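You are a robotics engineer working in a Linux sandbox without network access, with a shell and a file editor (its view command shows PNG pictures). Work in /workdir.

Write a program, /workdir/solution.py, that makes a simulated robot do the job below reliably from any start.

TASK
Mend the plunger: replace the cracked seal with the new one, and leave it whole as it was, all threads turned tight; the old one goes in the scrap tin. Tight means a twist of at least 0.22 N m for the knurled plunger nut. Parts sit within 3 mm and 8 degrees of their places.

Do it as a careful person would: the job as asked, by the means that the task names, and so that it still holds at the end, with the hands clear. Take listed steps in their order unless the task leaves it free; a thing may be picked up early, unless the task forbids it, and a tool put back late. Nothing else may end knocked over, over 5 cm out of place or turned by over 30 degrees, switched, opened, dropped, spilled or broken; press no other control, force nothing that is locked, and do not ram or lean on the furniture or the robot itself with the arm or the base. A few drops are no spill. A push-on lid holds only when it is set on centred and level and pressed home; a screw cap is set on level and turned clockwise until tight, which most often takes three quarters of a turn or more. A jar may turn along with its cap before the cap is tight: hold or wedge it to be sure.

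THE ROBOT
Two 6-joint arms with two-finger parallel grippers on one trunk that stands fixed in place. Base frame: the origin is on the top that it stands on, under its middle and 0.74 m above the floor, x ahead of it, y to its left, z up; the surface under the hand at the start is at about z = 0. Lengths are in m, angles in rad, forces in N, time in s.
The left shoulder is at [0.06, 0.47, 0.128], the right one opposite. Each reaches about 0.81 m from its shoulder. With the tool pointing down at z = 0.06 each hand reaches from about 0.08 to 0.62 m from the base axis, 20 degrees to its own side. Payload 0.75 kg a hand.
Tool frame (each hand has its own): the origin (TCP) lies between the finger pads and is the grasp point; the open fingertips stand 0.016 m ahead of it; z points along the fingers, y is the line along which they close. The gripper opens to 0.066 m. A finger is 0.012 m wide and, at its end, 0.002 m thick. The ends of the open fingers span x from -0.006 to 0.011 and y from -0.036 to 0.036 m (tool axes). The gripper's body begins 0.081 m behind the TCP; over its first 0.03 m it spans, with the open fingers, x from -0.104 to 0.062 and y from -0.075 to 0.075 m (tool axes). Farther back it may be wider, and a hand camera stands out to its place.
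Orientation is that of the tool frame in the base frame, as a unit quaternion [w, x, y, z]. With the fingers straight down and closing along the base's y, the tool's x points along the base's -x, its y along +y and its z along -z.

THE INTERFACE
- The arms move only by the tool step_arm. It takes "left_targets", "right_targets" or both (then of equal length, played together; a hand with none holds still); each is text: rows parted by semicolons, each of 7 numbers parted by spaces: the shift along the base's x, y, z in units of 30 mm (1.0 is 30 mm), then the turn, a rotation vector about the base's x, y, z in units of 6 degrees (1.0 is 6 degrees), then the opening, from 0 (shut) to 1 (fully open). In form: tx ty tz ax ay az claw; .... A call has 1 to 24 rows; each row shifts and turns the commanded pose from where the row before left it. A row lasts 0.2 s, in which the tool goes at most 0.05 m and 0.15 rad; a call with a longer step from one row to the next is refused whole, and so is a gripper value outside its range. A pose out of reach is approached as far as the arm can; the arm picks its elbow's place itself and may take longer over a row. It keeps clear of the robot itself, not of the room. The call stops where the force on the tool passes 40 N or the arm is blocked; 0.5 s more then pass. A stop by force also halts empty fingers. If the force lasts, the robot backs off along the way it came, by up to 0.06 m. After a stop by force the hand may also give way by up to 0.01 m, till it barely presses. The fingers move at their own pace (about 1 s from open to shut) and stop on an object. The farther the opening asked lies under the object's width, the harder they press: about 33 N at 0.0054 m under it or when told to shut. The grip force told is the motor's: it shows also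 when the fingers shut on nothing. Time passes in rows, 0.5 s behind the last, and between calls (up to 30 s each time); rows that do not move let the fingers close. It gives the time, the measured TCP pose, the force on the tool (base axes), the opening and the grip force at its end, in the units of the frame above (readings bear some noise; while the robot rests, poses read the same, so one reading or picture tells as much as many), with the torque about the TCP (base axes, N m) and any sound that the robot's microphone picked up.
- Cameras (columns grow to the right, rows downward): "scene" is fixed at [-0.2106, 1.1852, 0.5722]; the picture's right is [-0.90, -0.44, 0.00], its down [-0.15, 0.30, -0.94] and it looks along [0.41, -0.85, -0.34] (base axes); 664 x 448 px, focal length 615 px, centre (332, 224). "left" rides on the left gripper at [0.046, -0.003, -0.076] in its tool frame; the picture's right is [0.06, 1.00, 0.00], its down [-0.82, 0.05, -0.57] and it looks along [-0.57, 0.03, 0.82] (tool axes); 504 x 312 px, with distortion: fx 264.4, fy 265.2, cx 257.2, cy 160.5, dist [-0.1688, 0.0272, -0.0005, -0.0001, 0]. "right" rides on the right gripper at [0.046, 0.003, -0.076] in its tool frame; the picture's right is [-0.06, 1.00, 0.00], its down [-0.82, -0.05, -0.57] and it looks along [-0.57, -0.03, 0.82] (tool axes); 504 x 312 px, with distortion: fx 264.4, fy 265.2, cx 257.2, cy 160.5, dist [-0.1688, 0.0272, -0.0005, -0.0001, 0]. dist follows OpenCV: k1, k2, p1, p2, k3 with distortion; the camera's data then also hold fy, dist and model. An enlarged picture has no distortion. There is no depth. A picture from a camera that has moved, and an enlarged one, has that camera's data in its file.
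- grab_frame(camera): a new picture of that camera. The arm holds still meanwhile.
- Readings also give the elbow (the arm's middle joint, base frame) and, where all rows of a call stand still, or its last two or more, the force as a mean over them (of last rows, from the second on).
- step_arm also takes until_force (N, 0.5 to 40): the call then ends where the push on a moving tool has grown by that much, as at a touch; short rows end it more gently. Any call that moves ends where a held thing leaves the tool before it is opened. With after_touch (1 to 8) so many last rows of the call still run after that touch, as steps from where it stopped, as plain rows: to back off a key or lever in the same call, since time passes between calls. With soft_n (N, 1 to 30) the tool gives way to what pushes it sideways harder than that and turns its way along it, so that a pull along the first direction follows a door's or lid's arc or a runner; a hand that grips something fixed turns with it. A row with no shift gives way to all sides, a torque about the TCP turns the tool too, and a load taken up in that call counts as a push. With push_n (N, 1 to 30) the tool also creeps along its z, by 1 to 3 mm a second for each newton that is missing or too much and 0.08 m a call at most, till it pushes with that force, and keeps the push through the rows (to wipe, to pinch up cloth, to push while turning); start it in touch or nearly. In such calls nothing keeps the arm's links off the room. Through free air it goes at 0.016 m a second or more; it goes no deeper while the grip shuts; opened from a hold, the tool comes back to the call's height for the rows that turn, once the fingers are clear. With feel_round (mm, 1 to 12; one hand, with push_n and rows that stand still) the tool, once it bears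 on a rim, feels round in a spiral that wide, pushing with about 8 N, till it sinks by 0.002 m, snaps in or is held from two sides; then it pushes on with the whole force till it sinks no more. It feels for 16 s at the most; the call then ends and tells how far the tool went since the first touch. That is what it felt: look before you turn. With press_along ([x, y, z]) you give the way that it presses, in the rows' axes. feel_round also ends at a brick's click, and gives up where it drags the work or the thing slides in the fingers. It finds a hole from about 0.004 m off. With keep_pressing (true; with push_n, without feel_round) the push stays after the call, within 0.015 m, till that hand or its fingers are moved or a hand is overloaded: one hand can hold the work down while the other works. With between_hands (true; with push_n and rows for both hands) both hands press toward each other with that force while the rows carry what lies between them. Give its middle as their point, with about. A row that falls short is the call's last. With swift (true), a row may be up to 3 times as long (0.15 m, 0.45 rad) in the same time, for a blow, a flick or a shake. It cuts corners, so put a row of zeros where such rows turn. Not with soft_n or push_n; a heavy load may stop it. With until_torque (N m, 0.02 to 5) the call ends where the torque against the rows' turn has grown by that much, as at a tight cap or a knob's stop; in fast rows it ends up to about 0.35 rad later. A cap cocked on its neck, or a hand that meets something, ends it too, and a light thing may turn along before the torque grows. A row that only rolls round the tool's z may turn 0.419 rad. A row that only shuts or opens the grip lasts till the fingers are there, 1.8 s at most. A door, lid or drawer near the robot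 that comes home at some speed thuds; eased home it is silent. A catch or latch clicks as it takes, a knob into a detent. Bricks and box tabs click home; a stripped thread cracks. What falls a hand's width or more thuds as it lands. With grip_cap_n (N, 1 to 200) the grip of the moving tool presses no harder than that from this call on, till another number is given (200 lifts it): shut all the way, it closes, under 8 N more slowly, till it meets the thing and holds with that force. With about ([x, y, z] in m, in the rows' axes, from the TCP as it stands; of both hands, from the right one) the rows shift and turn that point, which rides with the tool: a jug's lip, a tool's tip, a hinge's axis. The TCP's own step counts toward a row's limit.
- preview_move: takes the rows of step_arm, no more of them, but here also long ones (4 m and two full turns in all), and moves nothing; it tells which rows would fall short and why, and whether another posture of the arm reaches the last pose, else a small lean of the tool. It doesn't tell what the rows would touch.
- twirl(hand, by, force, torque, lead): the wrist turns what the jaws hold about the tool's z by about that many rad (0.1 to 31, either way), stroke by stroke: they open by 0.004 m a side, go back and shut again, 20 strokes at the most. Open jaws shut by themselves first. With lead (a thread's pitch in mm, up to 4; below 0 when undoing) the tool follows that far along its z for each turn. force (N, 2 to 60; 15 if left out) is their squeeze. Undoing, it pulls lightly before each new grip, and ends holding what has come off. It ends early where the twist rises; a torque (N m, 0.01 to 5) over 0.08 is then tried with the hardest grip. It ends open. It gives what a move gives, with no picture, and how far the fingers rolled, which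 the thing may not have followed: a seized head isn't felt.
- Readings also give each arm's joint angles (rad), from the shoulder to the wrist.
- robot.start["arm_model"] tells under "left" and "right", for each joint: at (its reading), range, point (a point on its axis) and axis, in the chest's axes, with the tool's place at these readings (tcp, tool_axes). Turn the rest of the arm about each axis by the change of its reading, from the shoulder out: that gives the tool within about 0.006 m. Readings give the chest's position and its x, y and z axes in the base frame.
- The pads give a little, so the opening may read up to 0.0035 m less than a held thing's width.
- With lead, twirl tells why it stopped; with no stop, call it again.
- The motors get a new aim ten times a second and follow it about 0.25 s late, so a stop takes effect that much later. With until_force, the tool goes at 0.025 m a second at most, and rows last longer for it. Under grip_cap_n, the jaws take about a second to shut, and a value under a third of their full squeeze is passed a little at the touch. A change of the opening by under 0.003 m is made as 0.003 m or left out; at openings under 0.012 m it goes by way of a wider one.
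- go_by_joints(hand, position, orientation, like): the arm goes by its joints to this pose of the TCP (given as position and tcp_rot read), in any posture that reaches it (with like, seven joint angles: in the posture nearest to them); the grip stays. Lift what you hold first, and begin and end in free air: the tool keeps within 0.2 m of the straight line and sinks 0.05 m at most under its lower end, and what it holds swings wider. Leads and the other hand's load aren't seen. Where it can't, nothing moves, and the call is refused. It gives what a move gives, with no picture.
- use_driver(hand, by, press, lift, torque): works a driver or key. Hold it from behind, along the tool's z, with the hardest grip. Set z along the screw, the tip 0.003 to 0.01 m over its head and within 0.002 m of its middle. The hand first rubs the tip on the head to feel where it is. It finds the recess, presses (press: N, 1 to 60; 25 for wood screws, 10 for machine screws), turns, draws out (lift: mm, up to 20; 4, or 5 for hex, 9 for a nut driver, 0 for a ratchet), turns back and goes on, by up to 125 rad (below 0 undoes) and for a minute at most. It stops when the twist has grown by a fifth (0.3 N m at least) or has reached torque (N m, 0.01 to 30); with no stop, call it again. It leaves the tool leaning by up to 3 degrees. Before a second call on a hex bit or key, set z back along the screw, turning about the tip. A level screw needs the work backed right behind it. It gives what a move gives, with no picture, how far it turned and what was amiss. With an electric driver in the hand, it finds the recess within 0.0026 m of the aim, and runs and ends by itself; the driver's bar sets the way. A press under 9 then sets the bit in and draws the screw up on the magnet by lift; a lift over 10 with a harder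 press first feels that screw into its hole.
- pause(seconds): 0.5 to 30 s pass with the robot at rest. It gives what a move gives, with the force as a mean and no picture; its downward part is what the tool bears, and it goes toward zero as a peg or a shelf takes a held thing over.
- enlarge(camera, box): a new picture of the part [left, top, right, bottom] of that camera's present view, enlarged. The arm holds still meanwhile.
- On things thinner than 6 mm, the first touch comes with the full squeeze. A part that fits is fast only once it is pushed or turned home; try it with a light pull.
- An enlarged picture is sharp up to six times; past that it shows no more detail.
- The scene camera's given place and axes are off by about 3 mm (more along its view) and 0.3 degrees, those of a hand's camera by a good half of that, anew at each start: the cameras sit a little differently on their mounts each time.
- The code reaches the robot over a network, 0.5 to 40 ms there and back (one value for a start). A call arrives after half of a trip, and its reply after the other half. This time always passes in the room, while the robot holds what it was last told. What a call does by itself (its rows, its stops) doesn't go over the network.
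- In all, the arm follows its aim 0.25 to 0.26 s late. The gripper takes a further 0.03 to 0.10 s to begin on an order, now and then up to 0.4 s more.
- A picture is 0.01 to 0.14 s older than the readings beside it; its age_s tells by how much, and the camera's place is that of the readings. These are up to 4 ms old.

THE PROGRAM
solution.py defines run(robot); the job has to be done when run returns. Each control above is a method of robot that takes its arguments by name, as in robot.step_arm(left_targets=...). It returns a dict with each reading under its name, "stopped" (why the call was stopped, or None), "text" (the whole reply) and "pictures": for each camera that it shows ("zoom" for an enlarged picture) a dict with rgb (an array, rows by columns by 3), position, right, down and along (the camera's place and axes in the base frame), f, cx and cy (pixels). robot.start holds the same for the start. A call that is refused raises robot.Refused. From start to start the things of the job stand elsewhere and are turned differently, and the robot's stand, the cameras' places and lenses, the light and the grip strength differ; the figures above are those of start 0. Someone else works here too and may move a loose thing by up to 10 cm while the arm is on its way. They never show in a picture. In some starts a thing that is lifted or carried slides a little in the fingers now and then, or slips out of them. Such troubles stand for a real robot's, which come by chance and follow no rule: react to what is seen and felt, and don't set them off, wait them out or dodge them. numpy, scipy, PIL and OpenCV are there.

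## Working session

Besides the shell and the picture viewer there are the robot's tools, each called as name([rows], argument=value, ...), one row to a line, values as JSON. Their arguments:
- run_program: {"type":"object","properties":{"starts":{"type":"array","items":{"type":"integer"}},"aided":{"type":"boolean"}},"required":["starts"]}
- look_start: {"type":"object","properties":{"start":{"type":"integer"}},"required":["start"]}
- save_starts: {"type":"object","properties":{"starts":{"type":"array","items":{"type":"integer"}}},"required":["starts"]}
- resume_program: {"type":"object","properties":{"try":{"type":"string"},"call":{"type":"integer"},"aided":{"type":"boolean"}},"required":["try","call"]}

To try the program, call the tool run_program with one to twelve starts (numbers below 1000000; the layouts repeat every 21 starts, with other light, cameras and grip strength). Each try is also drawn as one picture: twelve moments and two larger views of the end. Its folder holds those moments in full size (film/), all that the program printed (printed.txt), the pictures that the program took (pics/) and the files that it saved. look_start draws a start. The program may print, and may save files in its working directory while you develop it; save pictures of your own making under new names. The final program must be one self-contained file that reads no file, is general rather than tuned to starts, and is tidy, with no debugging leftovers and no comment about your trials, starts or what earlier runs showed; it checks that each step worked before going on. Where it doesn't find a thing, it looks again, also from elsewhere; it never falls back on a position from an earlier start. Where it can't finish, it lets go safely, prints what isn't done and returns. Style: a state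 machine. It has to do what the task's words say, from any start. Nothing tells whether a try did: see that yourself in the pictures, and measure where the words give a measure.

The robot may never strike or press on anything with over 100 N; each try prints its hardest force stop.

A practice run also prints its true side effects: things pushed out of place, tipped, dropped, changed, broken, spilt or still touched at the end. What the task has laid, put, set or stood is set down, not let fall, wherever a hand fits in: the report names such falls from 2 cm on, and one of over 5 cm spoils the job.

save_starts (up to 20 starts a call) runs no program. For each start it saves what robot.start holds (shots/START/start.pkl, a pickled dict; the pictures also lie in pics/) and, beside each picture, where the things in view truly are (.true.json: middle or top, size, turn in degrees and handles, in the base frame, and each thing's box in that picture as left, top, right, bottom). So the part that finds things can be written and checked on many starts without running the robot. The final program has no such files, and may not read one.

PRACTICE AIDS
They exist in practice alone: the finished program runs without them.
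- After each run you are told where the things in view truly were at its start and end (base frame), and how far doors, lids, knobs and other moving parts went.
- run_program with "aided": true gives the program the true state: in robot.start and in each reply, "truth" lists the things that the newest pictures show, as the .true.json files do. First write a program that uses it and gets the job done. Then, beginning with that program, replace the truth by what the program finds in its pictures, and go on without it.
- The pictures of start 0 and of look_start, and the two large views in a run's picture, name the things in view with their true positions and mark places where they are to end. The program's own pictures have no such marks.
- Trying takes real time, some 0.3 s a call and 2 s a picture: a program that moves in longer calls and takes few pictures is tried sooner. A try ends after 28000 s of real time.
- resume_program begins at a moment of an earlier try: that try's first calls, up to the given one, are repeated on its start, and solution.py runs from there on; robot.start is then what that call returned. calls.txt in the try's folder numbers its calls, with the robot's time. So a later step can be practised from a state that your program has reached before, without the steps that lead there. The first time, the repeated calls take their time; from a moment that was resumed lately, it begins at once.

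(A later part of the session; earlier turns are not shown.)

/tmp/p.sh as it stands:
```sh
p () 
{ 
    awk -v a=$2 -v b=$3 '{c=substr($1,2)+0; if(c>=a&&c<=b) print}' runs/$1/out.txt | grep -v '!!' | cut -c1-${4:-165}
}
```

```bash
cd /workdir; . /tmp/p.sh; p 015_start3 128 150 190 | grep -v "settle\|roll"; echo; p 015_start3 300 500 190 | grep -v "settle\|roll\|plan_grip"; p 015_start20 116 190 170 | grep -v "settle\|roll"
```

```text
[130 206s]    take nut [-6.5 -0.   7.3] p107 0.0322 28.0
[132 207s]    hold True [-8.9  0.1  5.3] p115.4 s0.87/84 gap 0.0322
[132 207s] PUT_ASIDE nut
[134 209s]    hold True [-9.5  0.   6.1] p116.6 s0.88/86 gap 0.0322
[134 209s]    rest [240. 174.   0.] t169/91 tool [239.8 183.1  14.9] yaw -89 lean 52 room 58
[136 214s]    release nut [242.1 170.8   4.4] t170/89 lead [-2.2 28.5  7.8 -1.3 -9.3 -5.5]
[138 216s] SETBACK Setback('stopped in row 1 (left hand): the force on the tool passed its limit at 47 N (the readings are from after the stop); the commanded pose is now the measured one')
[138 216s] RECOVER nut
[143 226s] INVERTED nut er nut[244, 180, 88]t106/169.0
[143 226s] SEARCH nut
[145 230s]    candidates nut ['[219.7 172.9  -1.4]', '[378.2 113.6  14.3]'] 
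[146 230s]    identify nut True [219.7 172.9  -1.4] [220.8 172.   -1.6] t1/-170 m0.78
[149 239s]    locate nut True [231.4 176.   -0.6] t1/-82 m0.74 
[149 239s] LIFT_OFF nut

[302 411s]    locate follower True [240.3 102.7   1.8] t0/128 m0.86 
[304 415s]    take follower [ 2.2 -0.  28.1] p1 0.0274 28.1
[306 416s]    hold True [ 1.7  0.2 28.6] p0.8 s0.95/126 gap 0.0274
[306 416s] THREAD_ON follower
[307 419s] SETBACK Setback('stopped in row 5 (left hand): the held thing left the tool; the commanded pose is now the measured one')
[307 419s] RECOVER follower
[313 427s] SEARCH follower
[315 431s]    candidates follower ['[252.3  98.4   0.6]', '[385.6 114.1  16.5]'] 
[316 431s]    identify follower True [252.3  98.4   0.6] [252.7  98.3   1.1] t1/120 m0.94
[319 442s]    locate follower True [262.3 100.5   1.6] t1/104 m0.87 
[319 442s] FETCH follower
[321 445s]    locate follower True [262.9 101.5   1.2] t1/83 m0.85 
[324 450s]    take follower [ 1.5  0.  29.6] p1 0.0267 28.0
[326 451s]    hold True [ 1.4  0.3 29.5] p1.2 s0.96/125 gap 0.0267
[326 451s] THREAD_ON follower
[328 453s]    hold True [ 1.6  0.2 29.3] p1.2 s0.97/125 gap 0.0267
[328 453s]    sight True s0.83/310 [400.6 124.2] rise -1.2 [-2.2  0.6 -0. ] foot [ -0.8   0.3 141.9] 
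[337 459s]    hold True [ 1.6  0.2 29.3] p1.0 s0.94/126 gap 0.0267
[337 459s]    sight True s0.85/318 [401.1 124.1] rise -1.5 [-2.1  0.7 -0.1] foot [ -0.9   0.6 135.2] 
[340 461s]    hold True [ 1.6  0.2 29.3] p0.9 s0.97/126 gap 0.0267
[340 461s]    sight True s0.86/313 [400.6 124.4] rise -1.2 [-2.1  0.5 -0.1] foot [  0.2  -0.3 135.1] 
[341 462s]    slip_over True [  0.8  -0.2 122.7] [ 3.  18.3  8.7 -5.  -4.5 -0. ]
[342 464s]    release follower [401.  124.3  90.3] t0/122 lead [ 1.2 25.   5.2 -4.  -4.9  2. ]
[346 467s]    sight True s0.88/420 [400.7 124.6] rise -1.0 [-2.2  0.7 -0. ] 
[346 467s]    on_rod follower True [-0.3  0.  91.7] s0.90/99
[346 467s] FETCH nut
[349 470s]    locate nut True [231.5 177.   -1.2] t3/-32 m0.73 
[352 474s]    take nut [ 2.2 -0.  17.4] p-3 0.0332 28.1
[354 476s]    hold True [ 1.9  0.2 16.6] p-2.3 s0.91/131 gap 0.0332
[354 476s] THREAD_ON nut
[356 478s]    hold True [ 2.1  0.2 16.3] p-2.7 s0.94/129 gap 0.0332
[356 478s]    sight True s0.89/438 [400.3 124.8] rise -0.9 [-2.   0.9 -0.1] foot [ -0.9   1.2 144.3]  stand[403, 125, 65] er nut[402, 127, 152]t178/138.0
[363 482s]    hold True [ 2.2  0.2 16.2] p-2.6 s0.92/130 gap 0.0332
[363 482s]    sight True s0.86/417 [400.5 124.4] rise -0.9 [-1.9  0.9 -0.1] foot [ -0.4   0.2 132.9]  stand[403, 125, 65] er nut[402, 126, 140]t177/138.0
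[365 485s]    hold True [ 2.2  0.2 16.3] p-2.5 s0.94/130 gap 0.0332
[365 485s]    sight True s0.80/363 [400.2 124.4] rise -1.1 [-2.   0.7 -0.1] foot [  2.9  -3.  130.9]  stand[403, 125, 65] er nut[405, 123, 138]t177/-62.0
[371 493s]    hold True [ 2.2  0.2 16.7] p-2.8 s0.85/130 gap 0.033
[371 493s]    sight True s0.80/352 [400.7 124.3] rise -1.4 [-2.5  0.7 -0. ] foot [ -0.1  -0.8 119.3]  stand[403, 125, 65] er nut[403, 124, 127]t178/-26.0
[373 497s] SETBACK Setback('the nut is upside down')
[373 497s] RECOVER nut
[378 505s] PUT_ASIDE nut
[380 511s]    hold True [1.7 0.2 0.7] p-180.0 s0.92/131 gap 0.033
[380 511s]    rest [240. 102.   0.] t180/-94 tool [239.6 100.3  16.7] yaw -94 lean -0 room 56
[381 513s]    release nut [240.5 101.    0.2] t180/-121 lead [  2.   25.    9.5  -1.  -13.3   4. ]
[385 518s]    locate nut True [238.2 103.5  -5.6] t172/126 m0.82 er nut[243, 103, 8]t180/83.0
[387 524s]    locate nut True [240.4 103.3  -4.8] t175/-63 m0.87 er nut[243, 103, 8]t180/83.0
[390 531s]    locate nut True [239.7 102.6  -4.2] t174/70 m0.84 er nut[243, 103, 8]t180/83.0
[393 538s]    locate nut True [243.2 101.2  -0.7] t177/-143 m0.82 er nut[243, 103, 8]t180/83.0
[393 538s] SEARCH nut
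[395 545s]    candidates nut ['[230.6  96.7  -3. ]'] er nut[243, 103, 8]t180/83.0
[396 545s]    identify nut True [230.6  96.7  -3. ] [230.   98.   -0.5] t1/-151 m0.81
[398 552s]    locate nut True [240.1 100.   -0.6] t2/-36 m0.72 er nut[243, 103, 8]t180/83.0
[398 552s] FETCH nut
[400 554s]    locate nut True [240.4 101.7  -0.2] t1/-99 m0.77 er nut[243, 103, 8]t180/83.0
[402 558s]    take nut [ 3.3  0.  19.6] p-2 0.0329 28.5
[404 559s]    hold True [ 2.8  0.2 18.9] p-0.4 s0.87/133 gap 0.0329
[404 559s] THREAD_ON nut
[406 561s]    hold True [ 2.9  0.2 18.8] p-0.4 s0.89/133 gap 0.0326
[406 561s]    sight True s0.86/409 [400.9 125. ] rise -0.1 [-2.4  1.1 -0. ] foot [ -1.1  -0.3 144.9]  stand[403, 125, 65] er nut[403, 125, 151]t180/98.0
[415 567s]    hold True [ 2.9  0.2 19. ] p-2.8 s0.91/133 gap 0.0326
[415 567s]    sight True s0.86/400 [400.6 125.1] rise -0.1 [-2.4  1.1 -0. ] foot [ -0.3   0.8 133.5]  stand[403, 125, 65] er nut[403, 126, 140]t179/98.0
[417 570s]    hold True [ 3.   0.2 19.2] p-3.4 s0.95/132 gap 0.0326
[417 570s]    sight True s0.82/382 [400.6 124.9] rise -1.1 [-2.3  0.9 -0. ] foot [  2.9  -2.9 133. ]  stand[403, 125, 65] er nut[406, 123, 140]t179/-101.0
[428 581s]    hold True [ 2.2  0.2 19.3] p-3.1 s0.89/131 gap 0.0323
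[428 581s]    sight True s0.82/367 [400.2 124.4] rise -0.4 [-2.8  0.8  0. ] foot [ -0.3   0.1 121.2]  stand[403, 125, 65] er nut[403, 125, 128]t177/-64.0
[430 585s] SETBACK Setback('the nut is upside down')
[430 585s] RECOVER nut
[435 594s] PUT_ASIDE nut
[437 599s]    hold True [1.3 0.2 3.5] p177.5 s0.95/131 gap 0.0323
[437 599s]    rest [240. 162.   0.] t180/90 tool [239.8 160.8  19.6] yaw -90 lean 2 room 80
[438 601s]    release nut [240.2 160.6   1. ] t180/-126 lead [ -2.9  23.8  14.9   2.6 -21.7  -2.1]
[442 606s]    locate nut True [238.2 162.7  -4.6] t172/42 m0.83 er nut[242, 163, 8]t180/51.0
[444 612s]    locate nut True [241.9 160.7  -1.6] t178/-134 m0.81 er nut[242, 163, 8]t180/51.0
[446 618s]    locate nut True [238.4 162.5  -4.3] t174/84 m0.85 er nut[242, 163, 8]t180/51.0
[449 626s]    locate nut True [242.3 160.6  -0.7] t176/-144 m0.80 er nut[242, 163, 8]t180/51.0
[449 626s] SEARCH nut
[452 633s]    candidates nut ['[230.4 155.9  -2.3]'] er nut[242, 163, 8]t180/51.0
[453 633s]    identify nut True [230.4 155.9  -2.3] [229.2 159.2   1.8] t2/-119 m0.84
[455 640s]    locate nut True [239.6 159.8   0.1] t2/-29 m0.72 er nut[242, 163, 8]t180/51.0
[455 640s] FETCH nut
[457 642s]    locate nut True [240.3 160.7  -0.1] t2/-46 m0.71 er nut[242, 163, 8]t180/51.0
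[460 646s]    take nut [ 2.1 -0.  19. ] p-2 0.0323 28.1
[462 647s]    hold True [ 2.6  0.2 18. ] p0.3 s0.92/130 gap 0.0323
[462 647s] THREAD_ON nut
[464 650s]    hold True [ 2.8  0.2 17.7] p-0.1 s0.88/130 gap 0.0323
[464 650s]    sight True s0.86/402 [400.6 125.2] rise -0.1 [-2.6  1.   0. ] foot [ -1.3   2.1 143.4]  stand[403, 125, 65] er nut[402, 127, 149]t179/65.0
[473 656s]    hold True [ 2.8  0.2 17.7] p0.2 s0.88/130 gap 0.0323
[473 656s]    sight True s0.85/403 [400.6 125.2] rise -0.1 [-2.4  1.   0. ] foot [  1.7  -0.2 132.4]  stand[403, 125, 65] er nut[405, 125, 138]t179/65.0
[476 657s]    hold True [ 2.8  0.2 17.6] p0.1 s0.89/130 gap 0.0323
[476 657s]    sight True s0.86/399 [400.7 124.8] rise -0.4 [-2.3  1.   0. ] foot [ -0.3  -0.  135. ]  stand[403, 125, 65] er nut[403, 125, 141]t179/65.0
[478 660s]    hold True [ 2.8  0.2 18.1] p-2.5 s0.95/129 gap 0.0323
[478 660s]    sight True s0.82/386 [400.4 124.8] rise -1.4 [-2.3  0.8 -0. ] foot [  1.9  -4.  134.1]  stand[403, 125, 65] er nut[405, 122, 142]t179/-134.0
[485 668s]    hold True [ 2.9  0.2 18.1] p-2.7 s0.88/129 gap 0.0323
[485 668s]    sight True s0.85/361 [400.5 124.6] rise -0.4 [-2.7  0.7  0. ] foot [  0.2   0.  121.1]  stand[403, 125, 65] er nut[403, 125, 128]t177/-95.0
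[487 673s] SETBACK Setback('the nut is upside down')
[487 673s] RECOVER nut
[492 681s] PUT_ASIDE nut
[494 684s]    hold True [2.  0.2 5.9] p178.0 s0.94/131 gap 0.0323
[494 684s]    rest [180. 186.   0.] t180/83 tool [179.6 184.3  22. ] yaw -97 lean 2 room 52
[496 690s]    release nut [179.5 185.3   1.1] t180/52 lead [  0.6  23.3  11.8   7.  -21.8  -8. ]
[500 694s]    locate nut True [176.2 188.5  -5.1] t168/124 m0.85 er nut[182, 188, 8]t180/13.0
[116 216s]    release nut [289.8 244.8  -1.8] t86/106 lead [ 0.2 14.5  9.2 -1.3 -4.5 -2.3]
[117 217s]    plan_grip left [288.3 245.   27.9] yaw -74 lean 8
[120 222s]    locate nut True [296.7 249.4  -0. ] t90/106 m0.70 er nut[296, 251, 17]t90/-164.0
[120 222s]    plan_grip left [296.6 249.9  27.9] yaw -74 lean 16
[120 222s] FETCH nut
[120 222s]    plan_grip left [296.6 249.9  27.9] yaw -74 lean 16
[122 225s]    locate nut True [295.8 250.    0.5] t91/106 m0.70 er nut[296, 251, 17]t90/-164.0
[122 225s]    plan_grip left [295.7 250.4  28.5] yaw -74 lean 16
[127 231s]    take nut [-5.7 -0.  10.8] p75 0.0324 28.7
[129 232s]    hold True [-6.1  0.3 12.1] p75.2 s0.90/117 gap 0.0322
[129 232s] PUT_ASIDE nut
[131 235s]    hold True [-6.1  0.4 12.2] p76.2 s0.91/114 gap 0.0324
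[131 235s]    rest [240. 222.   0.] t128/96 tool [238.9 229.   25.8] yaw -84 lean 52 room 52
[133 242s]    release nut [240.8 221.1  -1.9] t129/96 lead [ 0.8 18.6  6.6 -1.4  5.1  1.1]
[134 243s]    plan_grip left [240.6 216.7  26.5] yaw -84 lean -16
[137 250s]    locate nut True [245.6 229.2  -0.8] t2/63 m0.91 er nut[245, 233, 8]t180/-99.0
[137 250s]    plan_grip left [246.6 221.6  17.2] yaw -82 lean -32
[139 252s]    locate nut True [247.1 229.3  -4.9] t10/-136 m0.84 er nut[245, 233, 8]t180/-99.0
[139 252s]    plan_grip left [253.1 234.1  13.1] yaw 38 lean -32
[141 259s]    locate nut True [243.6 233.1  -4.9] t3/-63 m0.80 er nut[245, 233, 8]t180/-99.0
[141 259s]    plan_grip left [249.7 237.8  13.1] yaw 38 lean -32
[141 259s] FETCH nut
[141 259s]    plan_grip left [249.7 237.8  13.1] yaw 38 lean -32
[143 261s]    locate nut True [243.2 233.2  -5.1] t5/-3 m0.81 er nut[245, 233, 8]t180/-99.0
[143 261s]    plan_grip left [235.6 234.1  12.8] yaw 173 lean -32
[146 273s]    locate nut True [243.1 224.9   0.6] t1/13 m0.87 er nut[245, 233, 8]t180/-99.0
[146 273s]    plan_grip left [235.4 224.   18.5] yaw -173 lean -32
[148 276s]    locate nut True [244.8 224.3  -1.9] t6/150 m0.83 er nut[245, 233, 8]t180/-99.0
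[148 276s]    plan_grip left [247.7 217.2  16. ] yaw -68 lean -32
[150 282s]    locate nut True [246.1 231.2  -6.2] t10/-106 m0.85 er nut[245, 233, 8]t180/-99.0
[150 282s]    plan_grip left [250.7 237.3  11.8] yaw 53 lean -32
[150 282s] SEARCH nut
[152 285s]    candidates nut ['[249.8 231.3  -1.9]'] er nut[245, 233, 8]t180/-99.0
[153 285s]    identify nut True [249.8 231.3  -1.9] [249.1 232.3   1.9] t1/-140 m0.88
[153 285s]    plan_grip left [252.2 225.3  19.8] yaw -66 lean -32
[155 292s]    locate nut True [246.5 229.8  -2.7] t2/-112 m0.82 er nut[245, 233, 8]t180/-99.0
[155 292s]    plan_grip left [249.5 222.7  15.2] yaw -67 lean -32
[155 292s] FETCH nut
[155 292s]    plan_grip left [249.5 222.7  15.2] yaw -67 lean -32
[157 294s]    locate nut True [246.3 230.6  -4.9] t9/-108 m0.87 er nut[245, 233, 8]t180/-99.0
[157 294s]    plan_grip left [251.  236.7  13.1] yaw 53 lean -32
[159 301s]    locate nut True [243.3 233.1  -3.3] t2/-60 m0.76 er nut[245, 233, 8]t180/-99.0
[159 301s]    plan_grip left [248.  239.3  14.7] yaw 53 lean -32
[161 304s]    take nut [-2.9  0.  19.3] p33 0.0331 29.7
[163 306s]    hold True [-1.8  0.3 19.3] p33.8 s0.97/136 gap 0.0331
[163 306s] PUT_ASIDE nut
[165 310s]    hold True [-1.6  0.3 19.3] p32.6 s0.96/136 gap 0.0331
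[165 310s]    rest [252. 162.   0.] t85/92 tool [251.5 170.2  27.6] yaw -88 lean 52 room 73
[167 317s]    release nut [251.8 160.4  -1.7] t85/92 lead [-0.1 18.5  7.3  2.7  5.7 -6. ]
[168 318s]    plan_grip left [252.2 156.7  26.5] yaw -88 lean -16
[171 324s]    locate nut True [264.3 163.5  -4.2] t88/94 m0.82 er nut[262, 167, 16]t90/-178.0
[171 324s]    plan_grip left [264.7 158.2  22.6] yaw -86 lean -16
[173 326s]    locate nut True [263.9 162.6  -3. ] t90/94 m0.80 er nut[262, 167, 16]t90/-178.0
[173 326s]    plan_grip left [264.3 157.3  23.6] yaw -86 lean -16
[173 326s] FETCH nut
[173 326s]    plan_grip left [264.3 157.3  23.6] yaw -86 lean -16
[175 328s]    locate nut True [263.6 162.9  -2.3] t89/94 m0.80 er nut[262, 167, 16]t90/-178.0
[175 328s]    plan_grip left [264.  157.6  24.4] yaw -86 lean -16
[178 331s]    take nut [-6.3 -0.   7. ] p105 0.0322 29.0
[180 332s]    hold True [-9.2  0.7  7.7] p113.3 s0.87/89 gap 0.0322
[180 332s] PUT_ASIDE nut
[182 337s]    hold True [-8.8  0.3  1.9] p123.5 s0.95/73 gap 0.0322
[182 337s]    rest [288. 246.   0.] t176/106 tool [286. 252.  11.] yaw -74 lean 52 room 51
[184 344s]    release nut [290.8 244.6   5.1] t177/92 lead [-1.2 38.1  5.1  2.9 -6.6 -9. ]
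[188 350s]    locate nut True [295.8 250.8  -0.8] t179/99 m0.81 er nut[295, 253, 8]
[188 350s] INVERTED nut er nut[295, 253, 8]
[188 350s] SEARCH nut
[190 354s]    candidates nut ['[301.5 252.5  -1.4]', '[426.4 184.   12.8]'] er nut[295, 253, 8]
```

```bash
cd /workdir; . /tmp/p.sh; p 015_start13 430 446 190; awk '{c=substr($1,2)+0; if(c>=432&&c<=446) print}' runs/015_start13/moves.txt; grep -h "^\[43[678]" runs/015_start13/out.txt | grep '!!' | cut -c1-300; grep "SETBACK\|force" runs/015_start6/out.txt | head; p 015_start6 0 724 | grep -c "PUT_ASIDE"; grep -h "tin\[" runs/015_start6/out.txt | cut -c1-150 | head
```

```text
[430 725s]    hold True [-2.5  0.1 20. ] p31.9 s0.99/228 gap 0.0495
[430 725s] PUT_ASIDE upper seal
[432 731s]    hold True [-2.6  0.1 20.1] p32.2 s0.90/228 gap 0.0495
[432 731s]    rest [132. 318.   0.] t84/55 tool [137.5 326.1  35.4] yaw -125 lean 52 room 48
[435 738s]    release upper seal [128.6 323.1  46. ] t83/56 lead [ -17.5  279.1   53.   104.4 -204.7 -309. ]
[436 740s]    plan_grip left [129.8 314.8  35.4] yaw -125 lean -16
[438 745s] SETBACK Setback('the arm did not get where it was sent')
[438 745s] RECOVER upper seal
[443 753s] FETCH upper seal
[443 753s]    plan_grip left [129.8 314.8  35.4] yaw -125 lean -16
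[446 760s]    locate upper seal True [116.3 285.5   3.9] t0/63 m0.89 seal[310, 233, 17] seal[101, 284, 8] d seal[380, 40, 64]
[446 760s]    plan_grip left [112.7 278.7  21.8] yaw -118 lean -32
[433 736s] follow l rows 24 [122.5 336.6  84.2] q[0.29, -0.32, 0.0, 2.64, 0.6, 1.39, -1.91] F[ 1.6 -3.   4.5] gap 49.5 trim[ 18.9  31.2  24.4  -8.1 -48.   29.8]
[434 738s] follow l rows 5 [134.4 330.9  81.5] q[0.13, -0.27, 0.0, 2.68, 0.71, 1.38, -2.45] F[ 2.  -0.2  7.1] gap 49.5 trim[ 18.9  31.2  24.4  -8.1 -48.   29.8]
[435 738s] follow l rows 5 [134.2 330.9  81.4] q[0.13, -0.26, 0.0, 2.68, 0.71, 1.38, -2.45] F[ 1.3 -1.3  6.9] gap 49.5 trim[ 13.7  60.   38.2  34.4 -60.  -60. ]
[436 740s] grip l rows 1 [133.7 331.   80.9] q[0.13, -0.26, 0.0, 2.69, 0.72, 1.38, -2.46] F[-1.6  3.1  4.3] gap 60.6 trim[ 13.7  60.   38.2  34.4 -60.  -60. ]
[437 740s] grip l rows 1 [133.4 330.9  80.8] q[0.13, -0.26, 0.0, 2.69, 0.72, 1.38, -2.46] F[-1.8  1.5  0. ] gap 65.4 trim[ 13.7  60.   38.2  34.4 -60.  -60. ]
[438 745s] follow l rows 21 [119.6 313.7 119.9] q[1.47, -0.37, 0.0, 2.36, -0.22, 1.46, -0.7] F[ 0.8 -0.5  6.7] gap 65.4 trim[ 13.7  60.   38.2  34.4 -60.  -60. ]
[440 748s] grip l rows 1 [119.2 314.5 119.1] q[1.47, -0.37, 0.0, 2.37, -0.22, 1.46, -0.7] F[ 0.3 -1.3  6.3] gap 65.4 trim[ 13.7  60.   38.2  34.4 -60.  -60. ]
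[441 748s] follow l rows 1 [119.2 314.6 119. ] q[1.47, -0.37, 0.0, 2.37, -0.22, 1.46, -0.7] F[1.  0.4 5. ] gap 65.4 trim[ 13.7  60.   38.2  34.4 -60.  -60. ]
[442 752s] follow l rows 14 [126.  293.  203.8] q[1.28, -0.49, 0.0, 2.13, -0.06, 1.62, 0.06] F[-1.5 -1.1 -8.9] gap 65.4 trim[ 13.7  60.   38.2  34.4 -60.  -60. ]
[444 758s] follow l rows 24 [125.3 296.6  99.6] q[1.43, -0.34, 0.0, 2.4, -0.21, 1.3, -0.29] F[ 0.4 -0.7  6.7] gap 65.4 trim[0. 0. 0. 0. 0. 0.]
[445 760s] follow l rows 6 [123.5 303.4  77.8] q[1.48, -0.3, 0.0, 2.45, -0.25, 1.24, -0.61] F[ 0.8 -1.4  7.1] gap 65.4 trim[0. 0. 0. 0. 0. 0.]
34
[3 3s]    sight_tin False s1.00/57 [0.8 5.3] None ap tin[361, -76, 18]
```

```bash
cd /workdir; ls; ls dev; wc -l dev/*.py; cat build.sh
```

```text
build.sh
dev
pics
runs
shots
solution.py
start0
arm.py
dv.py
ed.py
exp1.py
exp2.py
exp3.py
exp4.py
exp5.py
exp6.py
exp7.py
exp8.py
exp9.py
find.py
geo.py
h.py
hand.py
job.py
v1
vis.py
x.py
   185 dev/arm.py
    44 dev/dv.py
     4 dev/ed.py
    48 dev/exp1.py
    26 dev/exp2.py
    18 dev/exp3.py
    19 dev/exp4.py
    42 dev/exp5.py
    34 dev/exp6.py
    25 dev/exp7.py
    27 dev/exp8.py
    33 dev/exp9.py
   165 dev/find.py
    71 dev/geo.py
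   142 dev/h.py
   149 dev/hand.py
   762 dev/job.py
   324 dev/vis.py
    50 dev/x.py
  2168 total
#!/bin/bash
cd /workdir/dev
if [ "$1" = final ]; then cat geo.py vis.py find.py arm.py hand.py job.py > ../solution.py
else cat geo.py vis.py find.py arm.py hand.py job.py h.py $1 > ../solution.py; fi
python3 -c "import runpy; runpy.run_path('/workdir/solution.py')" && wc -l ../solution.py
```

```bash
cd /workdir; cat dev/geo.py dev/vis.py
```

```text
import itertools

import cv2
import numpy as np
from scipy.ndimage import maximum_filter1d
from scipy.spatial.transform import Rotation

MM = 0.001
DEG = np.pi / 180
UP = np.array([0.0, 0.0, 1.0])
FLIP = np.diag([-1.0, 1.0, -1.0])


# ---------------------------------------------------------------- frames

def rot(vector):
    return cv2.Rodrigues(np.asarray(vector, float))[0]


def rotvec(matrix):
    return Rotation.from_matrix(matrix).as_rotvec()


def frame(position=(0, 0, 0), rotation=np.eye(3)):
    pose = np.eye(4)
    pose[:3, :3] = rotation
    pose[:3, 3] = position
    return pose


def inv(pose):
    return frame(-pose[:3, :3].T @ pose[:3, 3], pose[:3, :3].T)


def apply(pose, points):
    return np.asarray(points, float) @ pose[:3, :3].T + pose[:3, 3]


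def unit(vector):
    vector = np.asarray(vector, float)
    return vector / (np.linalg.norm(vector, axis=-1, keepdims=True) + 1e-12)


def swing(start, end):
    """The shortest rotation that takes one direction to another."""
    axis = np.cross(unit(start), unit(end))
    return rot(unit(axis) * np.arctan2(np.linalg.norm(axis), unit(start) @ unit(end)))


def apart(first, second):
    """The distance and the angle between two poses."""
    return np.linalg.norm((first - second)[:3, 3]), np.linalg.norm(rotvec(first[:3, :3] @ second[:3, :3].T))


def wrap(angle):
    return (angle + np.pi) % (2 * np.pi) - np.pi


def turned(yaw, tilt=0.0):
    """A rotation that tips the z axis back by tilt, as seen by one who faces along yaw."""
    return rot(UP * yaw) @ rot([0, -tilt, 0])


def tilt_of(rotation, yaw):
    x, _, z = rotation[:3, 2] @ turned(yaw)
    return float(np.arctan2(-x, z))


def attitude(yaw=0.0, lean=0.0):
    """The tool's rotation with the camera facing along yaw, and the fingers down or leaning that way."""
    return turned(yaw, lean) @ FLIP
# ---------------------------------------------------------------- shapes

class Shape:
    """Edges and solids of a thing in its own frame (given in mm; z up from its foot).

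    A mirrored shape looks the same upside down; on its side it lies at the tilt given as lying.
    """

    def __init__(self, rings=(), circles=(), sides=(), lines=(), mirrored=False, lying=90 * DEG):
        self.rings = np.array(rings, float).reshape(-1, 4) * MM
        self.circles = np.array(circles, float).reshape(-1, 2) * MM
        self.sides = np.array(sides, float).reshape(-1, 3) * MM
        self.lines = np.array(lines, float).reshape(-1, 2, 3) * MM
        self.mirrored, self.lying = mirrored, lying

    def plus(self, other, height):
        both = Shape()
        both.rings = np.vstack([self.rings, other.rings + [0, 0, height, height]])
        both.circles = np.vstack([self.circles, other.circles + [0, height]])
        both.sides = np.vstack([self.sides, other.sides + [0, height, height]])
        both.lines = np.vstack([self.lines, other.lines + [0, 0, height]])
        return both

    def radius(self):
        return float(self.circles[:, 0].max())

    def height(self):
        return float(self.circles[:, 1].max())

    def hull(self):
        turns = np.linspace(0, 2 * np.pi, 12, endpoint=False)
        return np.vstack([np.c_[radius * 1.02 * np.cos(turns), radius * 1.02 * np.sin(turns), np.full(12, z)]
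                          for radius, z in self.circles])

    def spot(self, pose):
        """The point of the ground under the middle of the shape when it lies at this pose."""
        return np.r_[apply(pose, UP * self.height() / 2)[:2], apply(pose, self.hull())[:, 2].min()]

    def resting(self, spot, rotation):
        return frame(spot - self.spot(frame(rotation=rotation)), rotation)

    def inverted(self, pose):
        return pose @ frame(UP * self.height(), FLIP)

    def attitudes(self, sight):
        """The rotations in which the shape can rest, as far as they differ and show its hole along this line of sight."""
        turn = 180 if self.mirrored else 360
        poses = [(0, 0)] + [(yaw, 20 * DEG) for yaw in range(0, 360, 60)]
        poses += [(yaw, tilt + np.pi) for yaw, tilt in poses if not self.mirrored]
        poses += [(yaw, self.lying) for yaw in range(0, turn, 12)]
        rotations = [turned(yaw * DEG, tilt) for yaw, tilt in poses]
        return [rotation for rotation in rotations if abs(rotation[:, 2] @ unit(sight)) > 0.25]

    def edges(self, eye):
        """Points on the edges, their tangents and the number of the edge that each lies on."""
        points, tangents = [], []
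        for radius, z in self.circles:
            a = np.linspace(0, 2 * np.pi, int(16 + radius * 2000), endpoint=False)
            points.append(np.c_[radius * np.cos(a), radius * np.sin(a), np.full(len(a), z)])
            tangents.append(np.c_[-np.sin(a), np.cos(a), 0 * a])
        lines = list(self.lines)
        reach, bearing = np.hypot(eye[0], eye[1]), np.arctan2(eye[1], eye[0])
        for radius, low, high in self.sides:
            if reach > radius * 1.15:
                for a in bearing + np.array([-1, 1]) * np.arccos(radius / reach):
                    x, y = radius * np.cos(a), radius * np.sin(a)
                    lines.append(np.array([[x, y, low], [x, y, high]]))
        for start, end in lines:
            count = int(np.clip(np.linalg.norm(end - start) / 0.0025, 3, 40))
            points.append(start + np.outer((np.arange(count) + 0.5) / count, end - start))
            tangents.append(np.tile(unit(end - start), (count, 1)))
        numbers = np.repeat(np.arange(len(points)), [len(p) for p in points])
        return np.vstack(points), np.vstack(tangents), numbers

    def hides(self, points, eye, grow=-0.4 * MM):
        """Which points lie behind the solids (rings: inner and outer radius, foot, top)."""
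        ray = eye - points
        rise = np.where(np.abs(ray[:, 2]) < 1e-9, 1e-9, ray[:, 2])
        a = (ray[:, :2] ** 2).sum(1) + 1e-12
        b = (ray[:, :2] * points[:, :2]).sum(1)
        c = (points[:, :2] ** 2).sum(1)
        hidden = np.zeros(len(points), bool)
        for inner, outer, low, high in self.rings:
            ends = np.stack([low - grow - points[:, 2], high + grow - points[:, 2]]) / rise
            t0, t1 = np.maximum(ends.min(0), 0), np.minimum(ends.max(0), 1)
            nearest = np.clip(-b / a, t0, np.maximum(t0, t1))
            least, first, last = (a * t * t + 2 * b * t + c for t in (nearest, t0, t1))
            hidden |= ((t1 > t0) & (least < (outer + grow) ** 2)
                       & (np.maximum(first, last) > max(inner - grow, 0) ** 2 * (inner > 0)))
        return hidden


def square(half, z, gap):
    ends = half - gap
    return ([[(-ends, s, z), (ends, s, z)] for s in (-half, half)]
            + [[(s, -ends, z), (s, ends, z)] for s in (-half, half)])


LABEL = ([[(-44, y, 15.6), (44, y, 15.6)] for y in (-45.2, -59.5)]
         + [[(x, -47, 15.6), (x, -58, 15.6)] for x in (-45.1, 45.1)])
STAND = Shape(rings=[(0, 23, 16, 34), (0, 16, 34, 48), (0, 21.5, 48.5, 55.5), (0, 7.7, 56, 128.3)],
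              circles=[(21.7, 55.6), (21.7, 48.3), (6.7, 129), (23.1, 16)],
              sides=[(23.1, 17, 32), (7.8, 58, 108), (7.95, 113, 127)], lines=square(69.4, 13.6, 6) + LABEL)
SEAL = Shape(rings=[(8.3, 25, 0, 4), (22, 25.2, 3, 14)],
             circles=[(25.5, 15.3), (22.4, 14), (20.5, 4), (8.3, 4), (8.2, 0.3), (24.7, 0)])
SPACER = Shape(rings=[(8.3, 19.5, 0.4, 25.6)], sides=[(20, 2, 24)], mirrored=True,
               circles=[(20, 25.2), (20, 0.6), (9.1, 26), (9.1, 0), (8.3, 24.8), (8.3, 1.2)])
FOLLOWER = Shape(rings=[(8.3, 19.7, 0, 10), (8.3, 13.7, 10, 24.6)], sides=[(14, 12, 24), (20, 1, 9)],
                 circles=[(20, 9.7), (20, 0.3), (14, 24.5), (8.3, 25), (8.3, 1)], lying=112 * DEG)
NUT = Shape(rings=[(8.3, 16.4, 0.4, 15.6)], sides=[(16.8, 2, 14)], mirrored=True,
            circles=[(16.8, 15.5), (16.8, 0.4), (9.3, 16), (9.3, 0), (8.3, 14.6), (8.3, 1.4)])
TIN = Shape(lines=square(64, 34.5, 14))


def finger_edges(gap):
    lines = []
    for side in (-1, 1):
        y = side * gap / 2 / MM
        lines += [[(8.2, y, 15.5), (-0.6, y, 15.5)], [(-1.5, y, 14), (-7.1, y, -16.5)],
                  [(9, y + side * 3, 14), (13, y + side * 13, -8.5)]]
    return Shape(lines=lines)


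def finger_hull(gap, side):
    corners = np.array([(9, 0, 15.5), (-1.5, 0, 15.5), (9, 2.5, 15.5), (-1.5, 2.5, 15.5),
                        (-14, 0, -55), (18, 0, -55), (-14, 60, -55), (18, 32, -41), (18, 60, -55)]) * MM
    return (corners + [0, gap / 2, 0]) * [1, side, 1]


# ---------------------------------------------------------------- pictures

class View:
    """One picture with its lens, and a mask of the pixels that show the room."""

    def __init__(self, picture):
        self.rgb = np.asarray(picture["rgb"])
        self.height, self.width = self.rgb.shape[:2]
        self.focal = np.array([picture["f"], picture.get("fy", picture["f"])], float)
        self.centre = np.array([picture["cx"], picture["cy"]], float) - 0.5
        self.dist = np.array(picture.get("dist", np.zeros(5)), float)
        across, along = unit(picture["right"]), unit(picture["along"])
        down = unit(np.cross(along, across))
        self.pose = frame(picture["position"], np.stack([np.cross(down, along), down, along], 1))
        self.smooth = cv2.GaussianBlur(self.rgb.astype(np.float32), (0, 0), 0.8)
        mix = np.array([[1 / 3, 1 / 3, 1 / 3], [1, -1, 0], [0.5, 0.5, -1]], np.float32)
        self.tones = (np.sqrt(self.smooth + 6) * 20) @ mix.T
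        self.hues = np.log((self.smooth[..., [0, 2]] + 4) / (self.smooth[..., [1]] + 4))
        self.free = np.ones((self.height, self.width), np.uint8)
        self.eye = self.pose

    def pixels(self, points):
        """Pixels of points in the camera's frame."""
        depth = np.maximum(points[..., 2], 1e-3)
        x, y = points[..., 0] / depth, points[..., 1] / depth
        k1, k2, p1, p2, k3 = self.dist
        rr = np.minimum(x * x + y * y, 4.0)
        radial = 1 + rr * (k1 + rr * (k2 + rr * k3))
        bent = np.stack([x * radial + 2 * p1 * x * y + p2 * (rr + 2 * x * x),
                         y * radial + 2 * p2 * x * y + p1 * (rr + 2 * y * y)], -1)
        return bent * self.focal + self.centre

    def sample(self, image, pixels):
        pixels = np.clip(pixels, -1e4, 1e4).astype(np.float32)
        flat = pixels if pixels.ndim == 3 else pixels[None]
        found = cv2.remap(image, flat, None, cv2.INTER_LINEAR, borderMode=cv2.BORDER_REPLICATE)
        return found if pixels.ndim == 3 else found[0]

    def contrast(self, pixels, directions):
        ahead, behind = (self.sample(self.tones, pixels + step * directions) for step in (1.5, -1.5))
        return np.linalg.norm(ahead - behind, axis=-1)

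    def shows(self, pixels, margin=2):
        u, v = np.moveaxis(np.rint(np.clip(pixels, -1e4, 1e4)).astype(int), -1, 0)
        inside = (u >= margin) & (u < self.width - margin) & (v >= margin) & (v < self.height - margin)
        return inside & (self.free[np.clip(v, 0, self.height - 1), np.clip(u, 0, self.width - 1)] > 0)

    def box(self, point, size):
        """The part of the picture that shows a ball of this size (m) round a point of the room."""
        local = apply(inv(self.eye), point)
        whole = np.array([self.width, self.height])
        half = whole * min(0.5, size / 2 * self.focal[1] / local[2] / self.height)
        middle = np.clip(self.pixels(local), half, whole - half)
        return np.rint(np.r_[middle - half, middle + half]).astype(int).tolist()

    def cover(self, corners, margin):
        """Masks the convex body with these corners (camera's frame)."""
        steps = np.linspace(0, 1, 6)[:, None, None, None]
        points = (corners[:, None] * steps + corners[None] * (1 - steps)).reshape(-1, 3)
        hull = cv2.convexHull(np.clip(self.pixels(points), -3000, 3000).astype(np.int32))
        cv2.fillConvexPoly(self.free, hull, 0)
        cv2.polylines(self.free, [hull], True, 0, int(2 * margin + 1))


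class Fit:
    """A shape's pose in the camera's frame, fitted to the picture's edges.

    The pose given is the prior; spread holds its standard deviations: shifts along and
    turns about the shape's own axes, the turns being taken about the pivot.
    """

    def __init__(self, view, shape, pose, spread, reach, pivot=(0, 0, 0), screens=()):
        self.view, self.shape, self.screens = view, shape, screens
        self.prior, self.pivot = pose, np.asarray(pivot, float)
        self.spread = np.asarray(spread, float)
        self.change = np.zeros(6)
        fine = 1.5 + 0.002 * view.focal[0]
        for width in np.geomspace(max(reach, fine), fine, 5):
            self.step(width)
        self.pose = self.moved(self.change)

    def moved(self, change):
        turn = rot(change[3:])
        return self.prior @ frame(change[:3] + self.pivot - turn @ self.pivot, turn)

    def step(self, width):
        view, pose = self.view, self.moved(self.change)
        points, pixels, normals, numbers = outline(view, self.shape, pose, self.screens)
        self.count, self.support, self.doubt = len(points), 0.0, self.spread
        if len(points) < 8:
            return
        offsets, strength = edge_peaks(view, pixels, normals, width * 1.6)
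        rows, start = np.arange(len(points)), self.change.copy()

        def across(change):
            return ((view.pixels(apply(self.moved(change), points)) - pixels) * normals).sum(1)

        slopes = np.stack([across(start + e * 1e-5) for e in np.eye(6)], 1) / 1e-5 * self.spread
        for sigma in width * np.array([0.8, 0.6, 0.45, 0.35]):
            gaps = offsets - (slopes @ ((self.change - start) / self.spread))[:, None]
            likely = strength * np.exp(-0.5 * (gaps / sigma) ** 2)
            best = likely.argmax(1)
            weight = likely[rows, best] / (likely.sum(1) + 0.15) / (2.5 * sigma) ** 2
            normal = (slopes.T * weight) @ slopes + np.eye(6)
            pull = slopes.T @ (weight * gaps[rows, best]) - self.change / self.spread
            self.change = self.change + np.linalg.solve(normal, pull) * self.spread
        self.found = (np.abs(gaps[rows, best]) < 2 * sigma) & (strength[rows, best] > 0.15)
        self.support = float(self.found.mean())
        self.doubt = np.sqrt(np.diag(np.linalg.inv(normal))) * self.spread
        self.marks = pixels, normals, gaps[rows, best], numbers
        self.edges = pixels + offsets[rows, best, None] * normals, normals


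class PartFit(Fit):
    """The fit of a loose part. Its merit (0 to 1) tells how well its edges run with the picture's on all sides."""

    def __init__(self, view, shape, pose):
        self.pose, self.merit, self.evidence = inv(view.eye) @ pose, 0.0, -np.inf
        scale = view.focal[0] / self.pose[2, 3]
        for reach in (2.5 * MM, 1.5 * MM):
            super().__init__(view, shape, self.pose, [4 * MM] * 3 + [0.1, 0.1, 1e-5], reach * scale,
                             UP * shape.height() / 2)
        self.place = view.eye @ self.pose
        if self.count < 30:
            return
        pixels, normals = self.edges
        aside = normals[:, ::-1] * [1, -1]
        across, along = (sum(view.contrast(pixels + k * aside, way) ** 2 for k in (-2, 0, 2))
                         for way in (normals, aside))
        spots = pixels @ [1, 1j]
        weights = shares(spots, 2 * MM * scale)
        agreed = weights * (self.found & (across > 3 * along))
        sides = np.cos(np.angle(spots - np.average(spots, weights=weights))[:, None] - np.arange(8) * np.pi / 4) > 0.7
        by_side = agreed @ sides / (weights @ sides + 0.02 * weights.sum())
        self.merit = 0.6 * agreed.sum() / weights.sum() + 0.4 * np.sort(by_side)[:3].mean()
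        self.evidence = (self.merit - 0.4) * np.sqrt(weights.sum())


def shares(spots, size):
    """Weights by which points (complex numbers) that crowd together count as one edge."""
    return 1 / np.exp(-0.5 * (np.abs(spots[:, None] - spots) / size) ** 2).sum(1)


def outline(view, shape, pose, screens=()):
    """The visible edge points of a shape at a pose, with their pixels and normals."""
    eye = inv(pose)[:3, 3]
    points, tangents, numbers = shape.edges(eye)
    placed = apply(pose, points)
    pixels = view.pixels(placed)
    keep = view.shows(pixels) & (placed[:, 2] > 0.01) & ~shape.hides(points, eye)
    for screen, screen_pose in screens:
        back = inv(screen_pose)
        keep &= ~screen.hides(apply(back, placed), back[:3, 3], 1.0 * MM)
    ahead = unit(view.pixels(apply(pose, points[keep] + tangents[keep] * 1e-4)) - pixels[keep])
    return points[keep], pixels[keep], ahead[:, ::-1] * [1, -1], numbers[keep]


def edge_peaks(view, pixels, normals, reach):
    """Along each normal: where the colour changes most (to a part of a pixel) and how much (0 to 1)."""
    steps = np.arange(-int(reach) - 3, int(reach) + 4.0)
    grid = pixels[:, None] + steps[None, :, None] * normals[:, None]
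    aside = (normals[:, ::-1] * [1, -1])[:, None] * 1.5
    profile = sum(view.sample(view.tones, grid + k * aside) for k in (-1, 0, 1)) / 3
    change = np.linalg.norm(profile[:, 2:] - profile[:, :-2], axis=2)
    before, here, after = change[:, :-2], change[:, 1:-1], change[:, 2:]
    peak = (here >= before) & (here > after) & view.shows(grid[:, 2:-2], 1)
    nudge = np.clip(0.5 * (before - after) / np.minimum(before - 2 * here + after, -1e-6), -0.5, 0.5)
    return steps[2:-2] + nudge, peak * here ** 2 / (here ** 2 + 14.0 ** 2)


def slide(view, shape, pose, reach, screens=()):
    """Shifts a pose so that its edges lie best on the picture's, within reach (columns, rows)."""
    points, pixels, normals, _ = outline(view, shape, pose, screens)
    if len(pixels) < 8:
        return 0.0, pose
    spans = [np.arange(-int(far / 1.5), int(far / 1.5) + 1) * 1.5 for far in reach]
    shifts = np.stack(np.meshgrid(*spans), -1).reshape(-1, 2)
    some = slice(None, None, 1 + len(pixels) // 250)
    spots, normals = pixels[None, some] + shifts[:, None], normals[some]
    change = view.contrast(spots, normals)
    scores = (change ** 2 / (change ** 2 + 20.0 ** 2) * view.shows(spots)).mean(1)
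    depth = np.median(apply(pose, points)[:, 2])
    return scores.max(), frame(np.r_[shifts[scores.argmax()] / view.focal * depth, 0]) @ pose


def best_fit(view, shape, poses, spread, reach, pivot=(0, 0, 0), screens=()):
    """The best fit that starts from the first pose as it is, or from any slid by up to reach (angles)."""
    fits = [Fit(view, shape, poses[0], spread, 0.015 * view.focal[0], pivot, screens)]
    if fits[0].support < 0.85 or fits[0].count < 60:
        slid = [slide(view, shape, pose, np.asarray(reach) * view.focal, screens) for pose in poses]
        slid.sort(key=lambda found: -found[0])
        fits += [Fit(view, shape, pose, spread, wide * view.focal[0], pivot, screens)
                 for _, pose in slid[:3] for wide in (0.012, 0.028)]
    most = max(fit.count for fit in fits)
    return max(fits, key=lambda fit: fit.support * (fit.count > 0.6 * most))
```

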